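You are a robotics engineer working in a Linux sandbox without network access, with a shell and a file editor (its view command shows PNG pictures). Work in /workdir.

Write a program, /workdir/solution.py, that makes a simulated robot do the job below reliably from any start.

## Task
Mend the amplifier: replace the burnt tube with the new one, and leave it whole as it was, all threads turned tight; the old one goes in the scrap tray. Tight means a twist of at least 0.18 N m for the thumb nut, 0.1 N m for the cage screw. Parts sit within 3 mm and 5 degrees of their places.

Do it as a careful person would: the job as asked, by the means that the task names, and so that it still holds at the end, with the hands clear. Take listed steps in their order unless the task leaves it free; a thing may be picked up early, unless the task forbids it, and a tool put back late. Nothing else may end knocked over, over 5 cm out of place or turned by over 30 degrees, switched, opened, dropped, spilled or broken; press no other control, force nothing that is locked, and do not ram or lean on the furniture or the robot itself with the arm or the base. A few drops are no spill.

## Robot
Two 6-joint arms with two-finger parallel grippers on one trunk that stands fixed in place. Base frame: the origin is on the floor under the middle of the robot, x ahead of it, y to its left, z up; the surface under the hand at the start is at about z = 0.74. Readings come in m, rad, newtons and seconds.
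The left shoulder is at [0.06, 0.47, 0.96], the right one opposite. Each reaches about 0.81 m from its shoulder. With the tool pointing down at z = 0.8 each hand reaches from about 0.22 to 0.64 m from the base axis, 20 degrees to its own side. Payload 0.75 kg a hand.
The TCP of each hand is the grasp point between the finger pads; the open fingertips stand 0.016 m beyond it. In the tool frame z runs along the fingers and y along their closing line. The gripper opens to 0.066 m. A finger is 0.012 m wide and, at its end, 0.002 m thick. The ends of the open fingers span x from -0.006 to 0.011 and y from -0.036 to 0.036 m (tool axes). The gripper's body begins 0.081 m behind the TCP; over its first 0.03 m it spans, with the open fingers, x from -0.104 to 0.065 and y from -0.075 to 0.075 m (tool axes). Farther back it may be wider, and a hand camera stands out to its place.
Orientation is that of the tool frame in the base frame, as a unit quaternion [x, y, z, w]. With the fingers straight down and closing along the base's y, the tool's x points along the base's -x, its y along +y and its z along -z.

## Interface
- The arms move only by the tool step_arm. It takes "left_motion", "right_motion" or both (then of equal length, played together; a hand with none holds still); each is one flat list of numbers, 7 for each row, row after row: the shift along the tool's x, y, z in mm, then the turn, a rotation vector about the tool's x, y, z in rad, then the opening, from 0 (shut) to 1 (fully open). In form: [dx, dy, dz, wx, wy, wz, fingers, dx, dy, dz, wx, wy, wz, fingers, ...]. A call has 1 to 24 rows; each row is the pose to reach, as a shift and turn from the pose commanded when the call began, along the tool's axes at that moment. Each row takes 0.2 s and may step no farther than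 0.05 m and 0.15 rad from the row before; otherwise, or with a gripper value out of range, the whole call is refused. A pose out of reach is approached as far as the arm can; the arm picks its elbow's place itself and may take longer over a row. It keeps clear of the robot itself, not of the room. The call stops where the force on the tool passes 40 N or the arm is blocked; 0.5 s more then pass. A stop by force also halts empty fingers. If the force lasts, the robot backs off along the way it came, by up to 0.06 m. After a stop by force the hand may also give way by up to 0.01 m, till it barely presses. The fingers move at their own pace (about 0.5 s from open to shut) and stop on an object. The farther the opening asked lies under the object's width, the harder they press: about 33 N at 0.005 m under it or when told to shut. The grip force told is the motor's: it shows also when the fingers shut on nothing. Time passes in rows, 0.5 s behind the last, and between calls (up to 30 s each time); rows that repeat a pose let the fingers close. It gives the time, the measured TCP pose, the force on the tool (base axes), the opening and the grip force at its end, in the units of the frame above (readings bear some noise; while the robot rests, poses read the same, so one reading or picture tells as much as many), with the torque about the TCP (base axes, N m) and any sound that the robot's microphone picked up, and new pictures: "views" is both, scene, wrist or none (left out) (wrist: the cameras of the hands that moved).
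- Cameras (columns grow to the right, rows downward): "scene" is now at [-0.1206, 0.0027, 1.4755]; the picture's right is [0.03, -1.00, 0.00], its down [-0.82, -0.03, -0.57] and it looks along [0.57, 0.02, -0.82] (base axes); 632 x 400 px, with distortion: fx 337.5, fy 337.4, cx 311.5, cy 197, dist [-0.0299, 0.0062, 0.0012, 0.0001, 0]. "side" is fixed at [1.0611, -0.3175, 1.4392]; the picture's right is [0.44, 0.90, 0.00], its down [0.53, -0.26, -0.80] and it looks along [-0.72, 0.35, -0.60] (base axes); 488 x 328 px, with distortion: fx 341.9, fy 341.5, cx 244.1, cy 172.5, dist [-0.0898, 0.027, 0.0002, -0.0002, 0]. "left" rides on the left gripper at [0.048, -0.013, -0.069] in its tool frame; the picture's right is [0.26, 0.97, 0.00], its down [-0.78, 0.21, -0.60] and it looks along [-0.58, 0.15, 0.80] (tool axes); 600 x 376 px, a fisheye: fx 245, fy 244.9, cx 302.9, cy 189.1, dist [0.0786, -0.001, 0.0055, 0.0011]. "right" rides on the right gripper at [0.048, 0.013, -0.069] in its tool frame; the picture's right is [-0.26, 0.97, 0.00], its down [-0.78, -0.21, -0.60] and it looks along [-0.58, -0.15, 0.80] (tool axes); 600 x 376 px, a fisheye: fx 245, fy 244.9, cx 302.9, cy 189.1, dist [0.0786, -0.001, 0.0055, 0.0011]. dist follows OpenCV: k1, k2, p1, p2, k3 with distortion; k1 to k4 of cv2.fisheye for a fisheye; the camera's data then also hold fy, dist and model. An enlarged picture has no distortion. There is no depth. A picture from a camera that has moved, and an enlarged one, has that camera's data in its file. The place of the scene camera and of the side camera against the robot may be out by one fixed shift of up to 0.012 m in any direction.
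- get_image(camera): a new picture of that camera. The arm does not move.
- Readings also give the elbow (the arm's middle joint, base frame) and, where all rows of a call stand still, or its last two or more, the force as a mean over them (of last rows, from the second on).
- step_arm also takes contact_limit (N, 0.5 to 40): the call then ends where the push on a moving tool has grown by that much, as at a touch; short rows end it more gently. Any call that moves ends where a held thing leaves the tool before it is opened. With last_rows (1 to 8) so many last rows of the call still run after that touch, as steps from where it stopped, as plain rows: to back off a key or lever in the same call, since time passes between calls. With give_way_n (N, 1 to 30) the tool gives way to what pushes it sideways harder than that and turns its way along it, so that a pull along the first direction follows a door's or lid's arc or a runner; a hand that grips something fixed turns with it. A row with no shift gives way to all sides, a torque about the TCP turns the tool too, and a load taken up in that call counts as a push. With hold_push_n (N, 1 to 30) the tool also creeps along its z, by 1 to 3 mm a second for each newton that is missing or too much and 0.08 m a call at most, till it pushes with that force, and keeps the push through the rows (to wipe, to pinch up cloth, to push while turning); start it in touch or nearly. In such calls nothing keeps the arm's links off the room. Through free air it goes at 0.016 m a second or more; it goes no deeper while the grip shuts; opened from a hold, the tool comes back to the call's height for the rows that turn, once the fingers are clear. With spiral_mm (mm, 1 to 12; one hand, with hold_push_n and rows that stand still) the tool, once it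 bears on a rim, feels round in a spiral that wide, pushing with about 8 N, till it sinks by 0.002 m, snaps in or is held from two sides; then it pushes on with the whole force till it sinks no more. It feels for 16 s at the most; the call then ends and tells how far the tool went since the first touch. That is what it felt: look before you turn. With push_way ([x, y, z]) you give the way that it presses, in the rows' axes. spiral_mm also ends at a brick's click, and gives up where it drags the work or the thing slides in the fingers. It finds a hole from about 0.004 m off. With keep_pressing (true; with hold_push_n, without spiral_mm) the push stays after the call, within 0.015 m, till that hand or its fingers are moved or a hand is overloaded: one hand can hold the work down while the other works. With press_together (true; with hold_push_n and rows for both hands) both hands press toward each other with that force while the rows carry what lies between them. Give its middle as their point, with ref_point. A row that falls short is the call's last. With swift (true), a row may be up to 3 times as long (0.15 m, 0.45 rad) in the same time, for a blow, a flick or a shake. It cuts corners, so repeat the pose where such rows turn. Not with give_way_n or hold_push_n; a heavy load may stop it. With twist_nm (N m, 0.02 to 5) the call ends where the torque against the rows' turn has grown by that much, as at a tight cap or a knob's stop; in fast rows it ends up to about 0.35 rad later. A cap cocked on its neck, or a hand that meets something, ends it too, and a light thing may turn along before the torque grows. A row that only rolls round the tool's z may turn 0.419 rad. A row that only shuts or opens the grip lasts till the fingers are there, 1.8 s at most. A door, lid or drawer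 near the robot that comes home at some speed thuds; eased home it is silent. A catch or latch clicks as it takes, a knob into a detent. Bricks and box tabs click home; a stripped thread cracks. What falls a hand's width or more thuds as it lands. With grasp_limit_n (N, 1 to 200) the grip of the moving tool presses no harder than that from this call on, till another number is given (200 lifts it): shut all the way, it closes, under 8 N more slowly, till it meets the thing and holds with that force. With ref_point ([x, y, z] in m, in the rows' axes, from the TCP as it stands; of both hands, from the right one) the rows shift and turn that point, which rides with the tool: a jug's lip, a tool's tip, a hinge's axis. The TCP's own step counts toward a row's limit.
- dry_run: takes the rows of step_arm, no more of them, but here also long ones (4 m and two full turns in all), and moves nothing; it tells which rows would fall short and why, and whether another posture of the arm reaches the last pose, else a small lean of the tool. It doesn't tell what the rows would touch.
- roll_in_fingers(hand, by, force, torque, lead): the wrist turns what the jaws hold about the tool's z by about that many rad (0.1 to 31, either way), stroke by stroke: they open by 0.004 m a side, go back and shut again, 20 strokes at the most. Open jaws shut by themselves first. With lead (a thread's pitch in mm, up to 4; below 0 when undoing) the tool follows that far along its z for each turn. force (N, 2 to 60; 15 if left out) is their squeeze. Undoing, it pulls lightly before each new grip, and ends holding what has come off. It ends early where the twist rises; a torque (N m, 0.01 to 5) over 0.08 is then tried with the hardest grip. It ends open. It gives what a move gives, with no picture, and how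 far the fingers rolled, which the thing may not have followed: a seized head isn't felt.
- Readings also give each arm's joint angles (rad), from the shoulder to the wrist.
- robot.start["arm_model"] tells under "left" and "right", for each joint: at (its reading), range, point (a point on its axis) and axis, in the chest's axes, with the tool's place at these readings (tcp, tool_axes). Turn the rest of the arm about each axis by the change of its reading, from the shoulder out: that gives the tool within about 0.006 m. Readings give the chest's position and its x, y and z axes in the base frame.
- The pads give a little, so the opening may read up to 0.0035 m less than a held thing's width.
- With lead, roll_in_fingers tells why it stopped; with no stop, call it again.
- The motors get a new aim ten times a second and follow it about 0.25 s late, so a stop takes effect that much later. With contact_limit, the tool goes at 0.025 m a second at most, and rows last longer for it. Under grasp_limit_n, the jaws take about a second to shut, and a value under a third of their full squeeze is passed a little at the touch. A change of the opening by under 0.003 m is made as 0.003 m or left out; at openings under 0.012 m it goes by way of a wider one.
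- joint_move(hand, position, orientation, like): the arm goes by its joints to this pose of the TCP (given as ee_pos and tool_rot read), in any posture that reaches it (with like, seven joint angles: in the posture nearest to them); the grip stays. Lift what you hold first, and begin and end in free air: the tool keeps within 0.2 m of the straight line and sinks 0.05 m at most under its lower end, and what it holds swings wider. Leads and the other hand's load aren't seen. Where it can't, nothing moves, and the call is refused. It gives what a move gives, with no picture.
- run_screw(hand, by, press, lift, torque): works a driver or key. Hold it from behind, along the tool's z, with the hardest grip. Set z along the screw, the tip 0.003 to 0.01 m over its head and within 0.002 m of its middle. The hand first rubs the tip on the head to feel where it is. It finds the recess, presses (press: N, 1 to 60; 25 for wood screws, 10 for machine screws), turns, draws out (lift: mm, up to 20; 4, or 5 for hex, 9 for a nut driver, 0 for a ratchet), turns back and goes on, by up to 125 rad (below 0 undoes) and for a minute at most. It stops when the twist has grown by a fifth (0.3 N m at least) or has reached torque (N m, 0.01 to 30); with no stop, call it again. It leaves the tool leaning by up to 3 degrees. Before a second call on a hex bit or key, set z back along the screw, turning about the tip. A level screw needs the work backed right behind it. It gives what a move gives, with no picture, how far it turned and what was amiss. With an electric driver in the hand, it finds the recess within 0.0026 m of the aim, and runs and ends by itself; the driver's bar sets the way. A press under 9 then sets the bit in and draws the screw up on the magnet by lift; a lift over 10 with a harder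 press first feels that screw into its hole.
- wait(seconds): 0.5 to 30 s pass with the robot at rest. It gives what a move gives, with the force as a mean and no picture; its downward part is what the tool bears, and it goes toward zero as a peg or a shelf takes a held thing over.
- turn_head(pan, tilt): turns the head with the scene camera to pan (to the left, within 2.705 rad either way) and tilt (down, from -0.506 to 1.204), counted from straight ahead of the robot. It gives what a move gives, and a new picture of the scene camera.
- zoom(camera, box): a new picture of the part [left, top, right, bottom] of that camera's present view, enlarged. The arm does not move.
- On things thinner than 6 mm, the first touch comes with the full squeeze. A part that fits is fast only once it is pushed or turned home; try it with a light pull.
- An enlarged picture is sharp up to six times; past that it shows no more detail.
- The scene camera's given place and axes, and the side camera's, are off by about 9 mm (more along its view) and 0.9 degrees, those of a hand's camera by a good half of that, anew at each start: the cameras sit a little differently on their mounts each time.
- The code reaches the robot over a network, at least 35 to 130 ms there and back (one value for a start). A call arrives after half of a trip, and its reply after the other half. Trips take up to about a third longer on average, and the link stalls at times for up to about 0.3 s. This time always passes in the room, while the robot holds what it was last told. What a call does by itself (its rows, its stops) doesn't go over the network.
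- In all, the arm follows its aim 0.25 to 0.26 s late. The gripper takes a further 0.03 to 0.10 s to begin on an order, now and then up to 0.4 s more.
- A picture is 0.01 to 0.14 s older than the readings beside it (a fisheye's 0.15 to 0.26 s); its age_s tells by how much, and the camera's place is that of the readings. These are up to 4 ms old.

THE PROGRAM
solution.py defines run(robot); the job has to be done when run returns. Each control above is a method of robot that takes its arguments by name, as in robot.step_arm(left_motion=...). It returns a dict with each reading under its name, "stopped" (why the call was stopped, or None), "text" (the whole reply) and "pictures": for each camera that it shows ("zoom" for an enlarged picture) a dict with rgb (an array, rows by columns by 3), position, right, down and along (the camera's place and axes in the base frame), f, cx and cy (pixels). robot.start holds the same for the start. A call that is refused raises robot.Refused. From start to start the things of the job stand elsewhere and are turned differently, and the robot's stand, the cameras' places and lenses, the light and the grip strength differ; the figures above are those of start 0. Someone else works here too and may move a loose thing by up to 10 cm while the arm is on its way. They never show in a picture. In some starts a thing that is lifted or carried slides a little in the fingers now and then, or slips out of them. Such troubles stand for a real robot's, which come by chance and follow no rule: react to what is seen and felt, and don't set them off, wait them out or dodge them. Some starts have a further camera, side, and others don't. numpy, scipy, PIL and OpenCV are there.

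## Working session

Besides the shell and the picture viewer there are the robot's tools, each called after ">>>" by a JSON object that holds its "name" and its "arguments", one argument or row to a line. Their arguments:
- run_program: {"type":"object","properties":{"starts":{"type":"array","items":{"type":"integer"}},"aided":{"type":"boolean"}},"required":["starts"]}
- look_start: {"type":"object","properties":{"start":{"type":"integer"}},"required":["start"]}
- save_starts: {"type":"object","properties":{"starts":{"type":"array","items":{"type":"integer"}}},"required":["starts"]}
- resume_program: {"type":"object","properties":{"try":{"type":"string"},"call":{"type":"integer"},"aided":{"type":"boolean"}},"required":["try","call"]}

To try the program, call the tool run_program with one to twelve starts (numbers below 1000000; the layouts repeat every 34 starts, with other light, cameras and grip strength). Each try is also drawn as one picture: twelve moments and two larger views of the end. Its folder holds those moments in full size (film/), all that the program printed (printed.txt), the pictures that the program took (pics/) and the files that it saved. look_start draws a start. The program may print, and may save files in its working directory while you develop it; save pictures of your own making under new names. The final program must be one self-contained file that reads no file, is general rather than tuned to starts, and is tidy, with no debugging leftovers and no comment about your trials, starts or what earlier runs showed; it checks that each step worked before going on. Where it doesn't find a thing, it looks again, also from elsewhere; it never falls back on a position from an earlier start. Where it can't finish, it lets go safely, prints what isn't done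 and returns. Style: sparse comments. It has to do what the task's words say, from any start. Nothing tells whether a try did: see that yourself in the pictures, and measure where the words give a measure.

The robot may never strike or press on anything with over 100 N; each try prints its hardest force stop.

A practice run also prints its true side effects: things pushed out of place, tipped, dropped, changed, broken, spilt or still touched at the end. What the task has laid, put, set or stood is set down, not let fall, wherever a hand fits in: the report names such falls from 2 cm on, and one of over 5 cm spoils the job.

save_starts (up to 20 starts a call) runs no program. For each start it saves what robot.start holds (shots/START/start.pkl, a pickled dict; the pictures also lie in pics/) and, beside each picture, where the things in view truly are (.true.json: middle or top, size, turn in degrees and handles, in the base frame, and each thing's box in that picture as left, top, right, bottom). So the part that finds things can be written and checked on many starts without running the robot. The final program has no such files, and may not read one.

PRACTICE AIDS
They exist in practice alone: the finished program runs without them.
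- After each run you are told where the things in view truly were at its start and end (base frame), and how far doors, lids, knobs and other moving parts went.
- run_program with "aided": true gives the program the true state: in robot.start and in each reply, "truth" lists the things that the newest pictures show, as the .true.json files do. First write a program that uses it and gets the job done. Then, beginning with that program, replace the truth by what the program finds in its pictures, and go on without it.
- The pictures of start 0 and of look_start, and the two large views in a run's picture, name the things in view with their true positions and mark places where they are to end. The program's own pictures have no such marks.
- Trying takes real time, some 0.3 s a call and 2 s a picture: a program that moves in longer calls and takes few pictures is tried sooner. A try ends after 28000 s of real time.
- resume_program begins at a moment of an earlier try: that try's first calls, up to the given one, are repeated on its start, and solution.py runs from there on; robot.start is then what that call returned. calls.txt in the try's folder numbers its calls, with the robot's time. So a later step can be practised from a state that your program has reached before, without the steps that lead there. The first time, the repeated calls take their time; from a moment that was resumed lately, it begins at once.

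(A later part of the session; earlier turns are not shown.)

View /workdir/v/a.png

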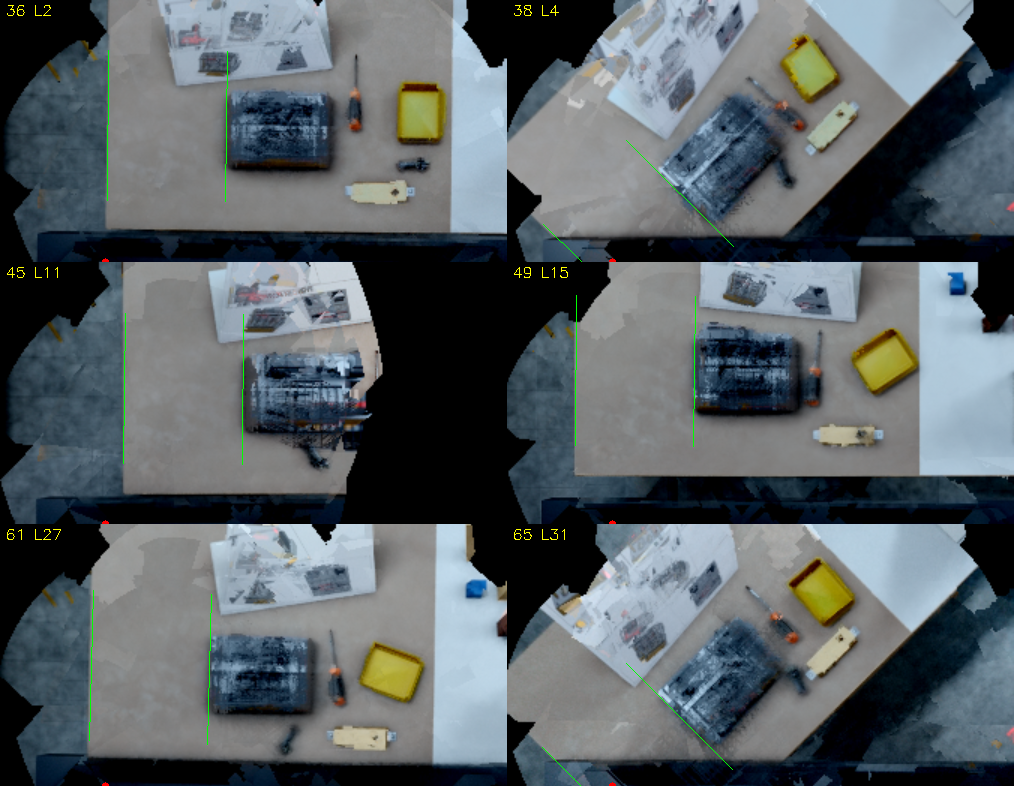

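```bash
cd /workdir; wc -l src/*.py dev/*.py; cat src/a_geom.py
```

```text
  255 src/a_geom.py
  344 src/b_arm.py
   76 src/c_calib.py
  121 src/d_fit.py
   56 src/d_parts.py
   95 src/e_find.py
  107 src/f_thread.py
  117 src/g_job.py
   15 dev/aimchk.py
   35 dev/ba.py
  102 dev/base.py
   35 dev/design.py
   65 dev/drv.py
  102 dev/env.py
   26 dev/fit.py
   18 dev/fric.py
   17 dev/fric2.py
   24 dev/lag.py
   13 dev/lay.py
   23 dev/m1.py
    8 dev/p1.py
    7 dev/pr.py
   43 dev/sfm.py
    7 dev/t_cal.py
   13 dev/tm.py
 1724 total
"""Swap the burnt tube of a caged amplifier with two light arms and their cameras."""
from functools import cached_property

import cv2
import numpy as np
from scipy import ndimage
from scipy.optimize import least_squares
from scipy.spatial.transform import Rotation

MM = 0.001
X, Y, Z = np.eye(3)
DOWN = np.diag([-1.0, 1.0, -1.0])


class Trouble(Exception):
    """A step that did not work."""


class Lost(Trouble):
    """A held thing is no longer in the fingers."""


# ---------------------------------------------------------------- geometry

def rot(v):
    return cv2.Rodrigues(np.asarray(v, float))[0]


def rotvec(R):
    return Rotation.from_matrix(R).as_rotvec()


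def frame(R=np.eye(3), p=(0, 0, 0)):
    M = np.eye(4)
    M[:3, :3], M[:3, 3] = R, p
    return M


def shift(x, y, z):
    return frame(p=(x, y, z))


def inv(M):
    return frame(M[:3, :3].T, -M[:3, :3].T @ M[:3, 3])


def apply(M, points):
    return np.asarray(points, float) @ M[:3, :3].T + M[:3, 3]


def unit(v):
    v = np.asarray(v, float)
    return v / (np.linalg.norm(v, axis=-1, keepdims=True) + 1e-12)


def norm(v):
    return np.linalg.norm(v, axis=-1)


def wrap(angle, period=2 * np.pi):
    return (angle + period / 2) % period - period / 2


def square_up(R):
    u, _, vt = np.linalg.svd(R)
    return u @ vt


def moved(M, step):
    return frame(M[:3, :3], M[:3, 3] + step)


def nudged(M, twist):
    """M shifted by twist[:3] and turned about its own origin by twist[3:], in base axes."""
    return frame(rot(twist[3:]) @ M[:3, :3], M[:3, 3] + twist[:3])


def gap(A, B):
    """The twist that takes A to B."""
    return np.r_[B[:3, 3] - A[:3, 3], rotvec(B[:3, :3] @ A[:3, :3].T)]


def about(point, turn):
    R = rot(turn)
    return frame(R, point - R @ point)


def swing(a, b):
    """The shortest rotation vector that takes direction a to direction b."""
    a, b = unit(a), unit(b)
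    c = np.cross(a, b)
    return unit(c) * np.arctan2(norm(c), a @ b)


def heading(v):
    return np.arctan2(v[1], v[0])


def level(angle):
    return np.array([np.cos(angle), np.sin(angle), 0.0])


def flat_pose(x, y, z, yaw):
    return frame(rot(Z * yaw), (x, y, z))


def down(yaw=0.0, lean=(0, 0, 0)):
    return rot(lean) @ rot(Z * yaw) @ DOWN


def meet(origins, directions):
    """The point nearest to a set of rays."""
    A = np.eye(3) - directions[:, :, None] * directions[:, None, :]
    return np.linalg.solve(A.sum(0) + 1e-9 * np.eye(3), np.einsum('nij,nj->i', A, origins))


# ---------------------------------------------------------------- the hand's shape

OPEN = 0.066
TIP = 0.0162
TIPS = Z * TIP


def finger_section(z, opening):
    """The bounds in x and |y| of a wedge-shaped finger at a tool z."""
    up = TIP - z
    return (-0.0019 - 0.42 * up, 0.0082 + 0.25 * up + 0.3 * np.maximum(up - 0.05, 0),
            opening / 2 + 0.08 * up, opening / 2 + 0.002 + 0.48 * up)


def in_fingers(points, opening, margin=0.6 * MM):
    x, y, z = np.moveaxis(points, -1, 0)
    back, front, inner, outer = finger_section(z, opening)
    return ((z < TIP + margin) & (x > back - margin) & (x < front + margin)
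            & (np.abs(y) > inner - margin) & (np.abs(y) < outer + margin))


def hand_points(opening):
    """Points on the fingers, the camera and the gripper's body, in tool axes."""
    points = []
    for z in np.r_[np.arange(TIP, -0.03, -0.005), np.arange(-0.036, -0.081, -0.011)]:
        back, front, inner, outer = finger_section(z, opening)
        points += [(x, s * y, z) for x in np.linspace(back, front, 5) for y in (inner, (inner + outer) / 2, outer) for s in (1, -1)]
    points += [(x, y, z) for x in np.linspace(-0.104, 0.065, 14) for y in np.linspace(-0.075, 0.075, 13) for z in (-0.081, -0.111)]
    points += [(0.048 + 0.8 * d, y, -0.069 + 0.6 * d) for d in (-0.02, 0, 0.02) for y in np.linspace(-0.033, 0.033, 7)]
    return np.array(points)


def box(pose, size, middle):
    """A box whose size and middle are given in mm in the axes of a pose."""
    return pose @ shift(*np.multiply(middle, MM)), np.multiply(size, MM / 2)


def clearance(points, boxes):
    nearest = 1.0
    for pose, half in boxes:
        out = np.abs(apply(inv(pose), points)) - half
        nearest = min(nearest, (norm(out.clip(0)) + out.max(1).clip(None, 0)).min())
    return nearest


# ---------------------------------------------------------------- pictures

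class View:
    """A picture with its lens; the owner turns the told camera pose into the true one."""

    def __init__(self, picture, owner=None):
        self.rgb = picture['rgb']
        self.size = np.array(self.rgb.shape[1::-1])
        self.focal = np.array([picture['f'], picture.get('fy', picture['f'])])
        self.centre = np.array([picture['cx'], picture['cy']])
        self.model, self.dist = picture.get('model'), picture.get('dist')
        axes = np.array([picture['right'], picture['down'], picture['along']]).T
        self.told = frame(square_up(axes), picture['position'])
        self.owner = owner
        if owner:
            self.joints, self.opening = owner.q.copy(), owner.width
        self.grey = cv2.cvtColor(self.rgb, cv2.COLOR_RGB2GRAY).astype(np.float32)
        self.cache = {}
        self.update()

    def update(self):
        self.pose = self.owner.camera_pose(self) if self.owner else self.told
        self.eye = self.pose[:3, 3]
        self.tool = self.owner.pose_at(self.joints) if self.owner else None

    def hides(self, points):
        """Which points the camera's own fingers stand in front of."""
        if self.tool is None:
            return np.zeros(len(points), bool)
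        eye, points = apply(inv(self.tool), self.eye), apply(inv(self.tool), points)
        way = points - eye
        share = np.minimum(np.linspace(0.03, 0.16, 44) / norm(way)[:, None], 0.99)
        return in_fingers(eye + way[:, None] * share[..., None], self.opening).any(1)

    @cached_property
    def fingers(self):
        """A mask of the pixels that show the camera's own fingers."""
        width, height = self.size
        if self.tool is None:
            return np.zeros((height, width), np.uint8)
        uv = np.stack(np.meshgrid(np.arange(3, width, 6), np.arange(3, height, 6)), -1)
        mask = self.hides(self.eye + self.rays(uv).reshape(-1, 3)).reshape(uv.shape[:2]).astype(np.uint8)
        return cv2.resize(cv2.dilate(mask, np.ones((3, 3))), (width, height), interpolation=cv2.INTER_NEAREST)

    def lens(self, P):
        k = self.dist
        if self.model == 'fisheye':
            r = np.hypot(P[..., 0], P[..., 1]) + 1e-12
            t = np.arctan2(r, P[..., 2])
            xy = P[..., :2] * (t * np.polyval([*k[::-1], 1], t * t) / r)[..., None]
        else:
            xy = P[..., :2] / np.maximum(P[..., 2:], 1e-4)
            if self.model == 'radial':
                x, y = xy[..., 0], xy[..., 1]
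                r2 = np.minimum(x * x + y * y, 2.5)
                s = 1 + r2 * (k[0] + r2 * (k[1] + r2 * k[4]))
                xy = np.stack([x * s + 2 * k[2] * x * y + k[3] * (r2 + 2 * x * x),
                               y * s + k[2] * (r2 + 2 * y * y) + 2 * k[3] * x * y], -1)
        return xy * self.focal + self.centre

    def bearings(self, uv):
        uv = np.asarray(uv, float)
        xy = (uv - self.centre) / self.focal
        if self.model == 'fisheye':
            t = np.linspace(0, 1.7, 600)
            t = np.interp(norm(xy), t * np.polyval([*self.dist[::-1], 1], t * t), t)[..., None]
            return np.concatenate([unit(xy) * np.sin(t), np.cos(t)], -1)
        P = np.concatenate([xy, np.ones_like(xy[..., :1])], -1)
        for _ in range(8 if self.model else 0):
            P[..., :2] += (uv - self.lens(P)) / self.focal
        return unit(P)

    def project(self, points):
        return self.lens((np.asarray(points, float) - self.eye) @ self.pose[:3, :3])

    def rays(self, uv):
        return self.bearings(uv) @ self.pose[:3, :3].T

    def on_plane(self, uv, z):
        d = self.rays(uv)
        return self.eye + d * ((z - self.eye[2]) / d[..., 2:])

    def inside(self, uv, margin=2):
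        ok = np.all((uv >= margin) & (uv <= self.size - 1 - margin), axis=-1)
        if self.model == 'fisheye':
            ok &= norm(uv - self.centre) < 0.49 * self.size[0] - margin
        return ok

    def sample(self, image, uv):
        flat = np.asarray(uv, np.float32).reshape(-1, 2)
        count = len(flat)
        flat = np.concatenate([flat, np.zeros((-count % 512 + 512, 2), np.float32)]).reshape(-1, 512, 2)
        out = cv2.remap(image, flat, None, cv2.INTER_LINEAR, borderMode=cv2.BORDER_REPLICATE)
        return out.reshape(-1, *image.shape[2:])[:count].reshape(*np.shape(uv)[:-1], *image.shape[2:])
```

```bash
cd /workdir; cat src/b_arm.py
```

```text
# ---------------------------------------------------------------- arms

JOINTS = [0, 1, 3, 4, 5, 6]
BAND = np.array([2.2, 15.5, 6.5, 2.0, 3.0, 2.5]) * MM       # half the dead band of each joint, rad
STIFFNESS = np.array([52.0, 125.0, 220.0, 20.0, 55.0, 10.0])  # N m per rad


class Chain:
    """Kinematics of one arm."""

    def __init__(self, start, side):
        model = start['arm_model'][side]
        chest = frame(np.array(start['chest axes']).T, start['chest position'])
        self.zero = np.array(model['at'])[JOINTS]
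        self.points = apply(chest, np.array(model['point'])[JOINTS])
        self.axes = unit(np.array(model['axis'])[JOINTS] @ chest[:3, :3].T)
        self.tool = chest @ frame(square_up(np.array(model['tool_axes']).T), model['tcp'])
        self.low, self.high = np.array(model['range'])[JOINTS].T
        upper, fore = self.points[2] - self.points[1], self.points[4] - self.points[2]
        self.straight = self.zero[2] - swing(upper, fore) @ self.axes[2]
        self.spin = np.sign(self.axes[5] @ self.tool[:3, 2])

    def links(self, q):
        M, points, axes = np.eye(4), [], []
        for point, axis, turn in zip(self.points, self.axes, q - self.zero):
            points.append(apply(M, point))
            axes.append(M[:3, :3] @ axis)
            M = M @ about(point, axis * turn)
        return M @ self.tool, np.array(points), np.array(axes)

    def forward(self, q):
        return self.links(q)[0]

    def jacobian(self, q):
        M, points, axes = self.links(q)
        return M, np.vstack([np.cross(axes, M[:3, 3] - points).T, axes.T])

    def solve(self, pose, q):
        q = np.array(q, float)
        for _ in range(40):
            M, J = self.jacobian(q)
            error = gap(M, pose)
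            if np.abs(error).max() < 1e-6:
                return q
            step = np.linalg.solve(J.T @ J + 1e-6 * np.eye(6), J.T @ error)
            q += step / max(1, np.abs(step).max() / 0.3)
            q[2] = max(q[2], self.straight + 0.02)
        return None

    def guess(self, pose):
        """Joints for a pose, elbow up and wrist bent down; None if out of reach."""
        _, points, _ = self.links(self.zero)
        wrist = apply(pose, apply(inv(self.tool), points[4]))
        q = np.array([self.zero[0], 0.3, 1.2, 0.0, 1.4, 0.0])
        q[0] += wrap(heading(wrist - points[1]) - heading(points[4] - points[1])) * self.axes[0, 2]
        M = self.forward(q)
        tilt = rot(swing(M[:3, 2], pose[:3, 2])) @ M[:3, :3]
        q[5] = rotvec(pose[:3, :3] @ tilt.T) @ pose[:3, 2] * self.spin
        q = self.solve(pose, q)
        if q is not None:
            q[5] = wrap(q[5])
        return q

    def margin(self, q):
        if q is None:
            return -1.0
        return min((q - self.low).min(), (self.high - q).min(), q[2] - self.straight - 0.12, q[4] - 0.2)


class Arm:
    """One arm. Joint values are those that are read; poses are true ones."""

    def __init__(self, cell, side):
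        self.cell, self.side = cell, side
        self.sign = 1 if side == 'left' else -1
        self.chain = Chain(cell.robot.start, side)
        self.errors = np.zeros(12)
        self.grip = 1.0
        self.load, self.bias, self.lead = np.zeros(3), np.zeros(3), np.zeros(6)
        self.read(cell.robot.start)
        self.aim, self.adrift = self.q.copy(), True
        self.lens = View(cell.robot.start['pictures'][side])
        self.eye = inv(self.chain.tool) @ self.lens.told

    def read(self, reply):
        get = lambda name: np.array(reply[f'{self.side}_{name}'], float)
        q = get('joint angles')[JOINTS]
        M, J = self.chain.jacobian(q)
        told = frame(Rotation.from_quat(get('tool_rot')).as_matrix(), get('ee_pos'))
        weight = np.array([1 / 0.0001] * 3 + [1 / 0.0007] * 3)
        A = np.vstack([J * weight[:, None], np.eye(6) / 0.0008])
        self.q = q + np.linalg.lstsq(A, np.r_[gap(M, told) * weight, np.zeros(6)], rcond=None)[0]
        self.width, self.squeeze = float(get('gripper_width')), float(get('grip_force'))
        self.force, self.moment = get('ft_force'), get('moment')

    def pose_at(self, q):
        return self.chain.forward(q + self.errors[:6])

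    @property
    def pose(self):
        return self.pose_at(self.q)

    @property
    def mount(self):
        return self.eye @ frame(rot(self.errors[9:]), self.errors[6:9])

    def camera_pose(self, view):
        correction = self.pose_at(view.joints) @ inv(self.chain.forward(view.joints))
        return correction @ view.told @ frame(rot(self.errors[9:]), self.errors[6:9])

    def joints_for(self, pose, near=None):
        q = self.chain.guess(pose) if near is None else self.chain.solve(pose, near + self.errors[:6])
        return None if q is None else q - self.errors[:6]

    def reaches(self, pose, margin=0.1):
        return self.chain.margin(self.joints_for(pose)) > margin

    def leaned(self, pose, margin=0.24):
        """The pose, leaning about its fingertips as little as brings it into reach."""
        tips = apply(pose, TIPS)
        away = np.cross(-Z, unit((tips - self.chain.points[1]) * [1, 1, 0]))

        def works(lean):
            q = self.joints_for(about(tips, away * lean) @ pose)
            return q is not None and q[2] - self.chain.straight > 0.12 + margin

        low, high = 0.0, 0.0 if works(0) else 1.0
        while high - low > 0.003:
            low, high = (low, (low + high) / 2) if works((low + high) / 2) else ((low + high) / 2, high)
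        return about(tips, away * high) @ pose

    def raised(self, pose, height):
        return self.leaned(moved(pose, Z * height), 0.1)

    def over(self, tips, roll):
        """An upright hand with its fingertips at a point and its last joint at roll."""
        return self.rolled(self.leaned(frame(DOWN, tips + TIPS)), roll)

    def rolled(self, pose, roll):
        """The pose turned about its z so that the last joint stands at roll."""
        q = self.joints_for(pose)
        if q is None:
            raise Trouble(f'the {self.side} hand cannot reach {pose[:3, 3].round(3)}')
        return self.pose_at(np.r_[q[:5], roll])

    def rolling(self, aim, to, step=0.41):
        return [np.r_[aim[:5], t] for t in np.linspace(aim[5], to, int(abs(to - aim[5]) / step) + 2)[1:]]

    def roll(self, to, step=0.41, **options):
        return self.cell.play({self: self.rolling(self.aim, to, step)}, **options)

    def rows(self, aims, grips):
        back, out = inv(self.chain.forward(self.aim)), []
        for q, grip in zip(aims, np.broadcast_to(grips, len(aims))):
            M = back @ self.chain.forward(q)
            out += [*(M[:3, 3] / MM), *rotvec(M[:3, :3]), grip]
        return [float(v) for v in out]

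    def sag(self, q, load=None, point=(0, 0, 0)):
        """How far the aim lies off the joints at rest while the tool exerts a force."""
        M, points, axes = self.chain.links(q + self.errors[:6])
        hand = (points[4] + M[:3, 3]) / 2
        lever = lambda j, at: np.cross(at - points[j], -Z) @ axes[j]
        sag = -np.array([0, 0.033 * (lever(1, points[2]) + lever(1, hand)), 0.02 * lever(2, hand),
                         0.06 * lever(3, hand), 0.03 * lever(4, hand), 0])
        load = self.load if load is None else self.load + load
        return sag + np.cross(axes, apply(M, point) - points) @ load / STIFFNESS

    def led(self, path, load=None):
        """Aims that lead the joints along a path through their friction."""
        aims, last, lead = [], self.q, np.clip(self.aim - self.q - self.sag(self.q), -BAND, BAND)
        for q in path:
            lead = np.clip(lead + 4 * (q - last), -BAND, BAND)
            aims.append(q + self.sag(q, load) + lead)
            last = q
        return aims

    def need(self, pose):
        q = self.joints_for(pose)
        if self.chain.margin(q) < 0:
            raise Trouble(f'the {self.side} hand cannot reach {pose[:3, 3].round(3)}')
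        return q

    def above(self, pose, height, point=TIPS):
        """The pose with a point of the tool raised, leaning a little so that shoulder and elbow both rise."""
        q, goal = self.need(pose), apply(pose, point) + Z * height
        tangent = unit(np.cross(Z, goal - self.chain.points[1]))
        axes = np.array([Z, np.cross(tangent, Z)])
        q[2] = max(q[2] - 1.5 * height, min(q[2], self.chain.straight + 0.2))
        for _ in range(4):
            M, J = self.chain.jacobian(q + self.errors[:6])
            J[:3] += np.cross(J[3:].T, M[:3, :3] @ point).T
            error = np.r_[goal - apply(M, point), axes @ gap(M, pose)[3:]]
            q[[0, 1, 3, 4, 5]] += np.linalg.solve(np.vstack([J[:3], axes @ J[3:]])[:, [0, 1, 3, 4, 5]], error)
        return self.pose_at(q)

    def aim_for(self, pose):
        q = self.need(moved(pose, self.bias))
        return q + self.sag(q) + self.lead

    def place(self, pose, point=TIPS, height=0.014):
        """Come down to a pose from a little way up, each joint from a fixed side, and learn from the miss."""
        if self.adrift:
            self.go(self.above(self.pose, height, point))
            self.cell.anchor(self, self.q + self.sag(self.q))
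        run = self.need(self.above(pose, height, point)) - self.need(pose)
        J = self.chain.jacobian(self.q)[1]
        run[[0, 3]] += np.where(np.abs(run[[0, 3]]) < 0.004, [0.005, -0.005 * np.sign(J[:3, 0] @ J[:3, 3])], 0)
        self.lead = np.clip(-4 * run, -BAND, BAND)
        goal = self.aim_for(pose)
        start = goal + run - 2 * self.lead
        path = self.between(self.aim, np.r_[start[:5], self.aim[5]])
        path += [path[-1]] + self.rolling(path[-1], start[5])
        self.cell.drive({self: path + self.between(start, goal, 0.02)}, hold=1)
        miss = apply(pose, point) - apply(self.pose, point)
        self.bias = np.clip(self.bias + miss * np.interp(np.abs(miss), [0.5 * MM, 2 * MM], [0.4, 0.9]), -0.015, 0.015)
        return miss

    def hover(self, pose, height=0.0, point=TIPS, within=0.9 * MM):
        for _ in range(7):
            if norm(self.place(self.above(pose, height, point), point) * [1, 1, 0.6]) < within:
                return

    def lower(self, pose, beyond=0.0, point=TIPS, step=3 * MM):
        """Go on down from a hover, aiming beyond a pose; tells how far above the pose the hand has stayed."""
        self.cell.drive({self: self.between(self.aim, self.aim_for(self.above(pose, -beyond, point)), step)}, hold=1)
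        return self.height(point) - apply(pose, point)[2]

    def height(self, point=TIPS):
        return apply(self.pose, point)[2]

    def bear(self, force, point=TIPS):
        """The aim at which the hand stays where it is and pushes down with a force (up, below zero)."""
        way = -np.sign(self.chain.jacobian(self.q)[1][2]) * [0, 1, 1, 0, 0, 0]
        return self.q + self.sag(self.q, -Z * force, point) + way * BAND * np.clip(force / 2, -1, 1)

    def push(self, force, point=TIPS, hold=0):
        self.cell.drive({self: self.between(self.aim, self.bear(force, point), 0.008, 0.04)}, hold=hold)

    def route(self, *poses, step=0.03, turn=0.12):
        path, last = [], self.q
        for pose in poses:
            q = self.need(pose)
            path += self.between(last, q, step, turn)
            last = q
        path = self.led(path)
        return self.between(self.aim, path[0], 0.035, 0.13) + path[1:]

    def go(self, *poses, step=0.03, hold=0):
        self.cell.drive({self: self.route(*poses, step=step)}, hold=hold)

    def travel(self, pose, over, step=0.03, hold=0):
        """Up, across with the fingertips no lower than over, and down."""
        stops = [self.raised(M, over - apply(M, TIPS)[2]) for M in (self.pose, pose) if apply(M, TIPS)[2] < over - 0.003]
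        if self.adrift:
            if self.height() < over - 0.003:
                self.go(stops.pop(0), step=step)
            self.cell.anchor(self, self.q + self.sag(self.q))
        self.go(*stops, pose, step=step, hold=hold)

    def set_grip(self, width, hold=0, **options):
        self.grip = float(np.clip(width / OPEN, 0, 1))
        return self.cell.play({self: [self.aim]}, hold=hold, **options)

    def holds(self, width):
        """Whether the fingers are shut on something of about that width."""
        return self.squeeze > 5 and width - 4 * MM < self.width < width + 2 * MM

    def between(self, a, b, step=0.03, turn=0.12):
        """Joint values along the straight line from joints a to joints b."""
        A, B = self.chain.forward(a), self.chain.forward(b)
        count = max(norm(B[:3, 3] - A[:3, 3]) / step, np.abs(b - a).max() / turn, 1)
        while True:
            path, last = [], A
            for t in np.linspace(0, 1, int(np.ceil(count)) + 1)[1:]:
                q = a + (b - a) * t
                line = frame(self.chain.forward(q)[:3, :3], A[:3, 3] + (B[:3, 3] - A[:3, 3]) * t)
                exact = self.chain.solve(line, q)
                path.append(exact if self.chain.margin(exact) > 0 else q)
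            poses = [A] + [self.chain.forward(q) for q in path]
            steps = np.array([gap(P, Q) for P, Q in zip(poses, poses[1:])])
            if norm(steps[:, :3]).max() < 0.04 and norm(steps[:, 3:]).max() < 0.135:
                return path
            count *= 1.25


class Cell:
    """The robot: both arms and the head camera."""

    def __init__(self, robot):
        self.robot, self.reply, self.cut = robot, robot.start, None
        self.arms = self.left, self.right = Arm(self, 'left'), Arm(self, 'right')

    def call(self, name, **arguments):
        reply = getattr(self.robot, name)(**arguments)
        if 'left_ee_pos' in reply:
            self.reply = reply
            for arm in self.arms:
                arm.read(reply)
        return reply

    def play(self, paths, hold=0, **options):
        """Send joint aims to one or both arms."""
        length = max(len(p) for p in paths.values()) + hold
        paths = {arm: list(p) + [p[-1]] * (length - len(p)) for arm, p in paths.items()}
        for i in range(0, length, 24):
            rows = {f'{arm.side}_motion': arm.rows(p[i:i + 24], arm.grip) for arm, p in paths.items()}
            reply = self.call('step_arm', **rows, **options)
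            self.cut = reply['stopped'] or ('out of reach' if 'out of reach' in reply['text'] else None)
            for arm, p in paths.items():
                arm.aim = arm.q.copy() if self.cut else p[i:i + 24][-1].copy()
                arm.adrift |= bool(self.cut)
            if self.cut:
                break
        return reply

    def drive(self, paths, hold=0):
        """Play aims that have to be followed to their end."""
        self.play(paths, hold)
        if self.cut:
            raise (Lost if 'left the tool' in self.cut else Trouble)(self.cut.split(';')[0])

    def anchor(self, arm, q):
        """Give the arm an absolute aim, so that the aim is known again."""
        M = arm.chain.forward(q)
        self.call('joint_move', hand=arm.side, position=M[:3, 3].tolist(),
                  orientation=Rotation.from_matrix(M[:3, :3]).as_quat().tolist(), like=np.insert(q, 2, 0).tolist())
        arm.aim, arm.adrift = q.copy(), False

    def look(self, arm):
        return View(self.call('get_image', camera=arm.side)['pictures'][arm.side], arm)

    def zoom(self, arm, points, radius=0.0):
        """An enlarged picture that holds balls of a radius round the points."""
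        lens = arm.lens
        eye = arm.pose @ arm.mount
        points = np.atleast_2d(points)[:, None] + radius * np.vstack([eye[:3, :2].T, -eye[:3, :2].T])
        uv = lens.lens(apply(inv(eye), points.reshape(-1, 3)))
        low, high = np.clip(uv.min(0), 0, lens.size - 30), np.clip(uv.max(0), 30, lens.size)
        high = np.maximum(high, low + 30)
        reply = self.call('zoom', camera=arm.side, box=[int(v) for v in (*low, *high)])
        return View(reply['pictures']['zoom'], arm)
```

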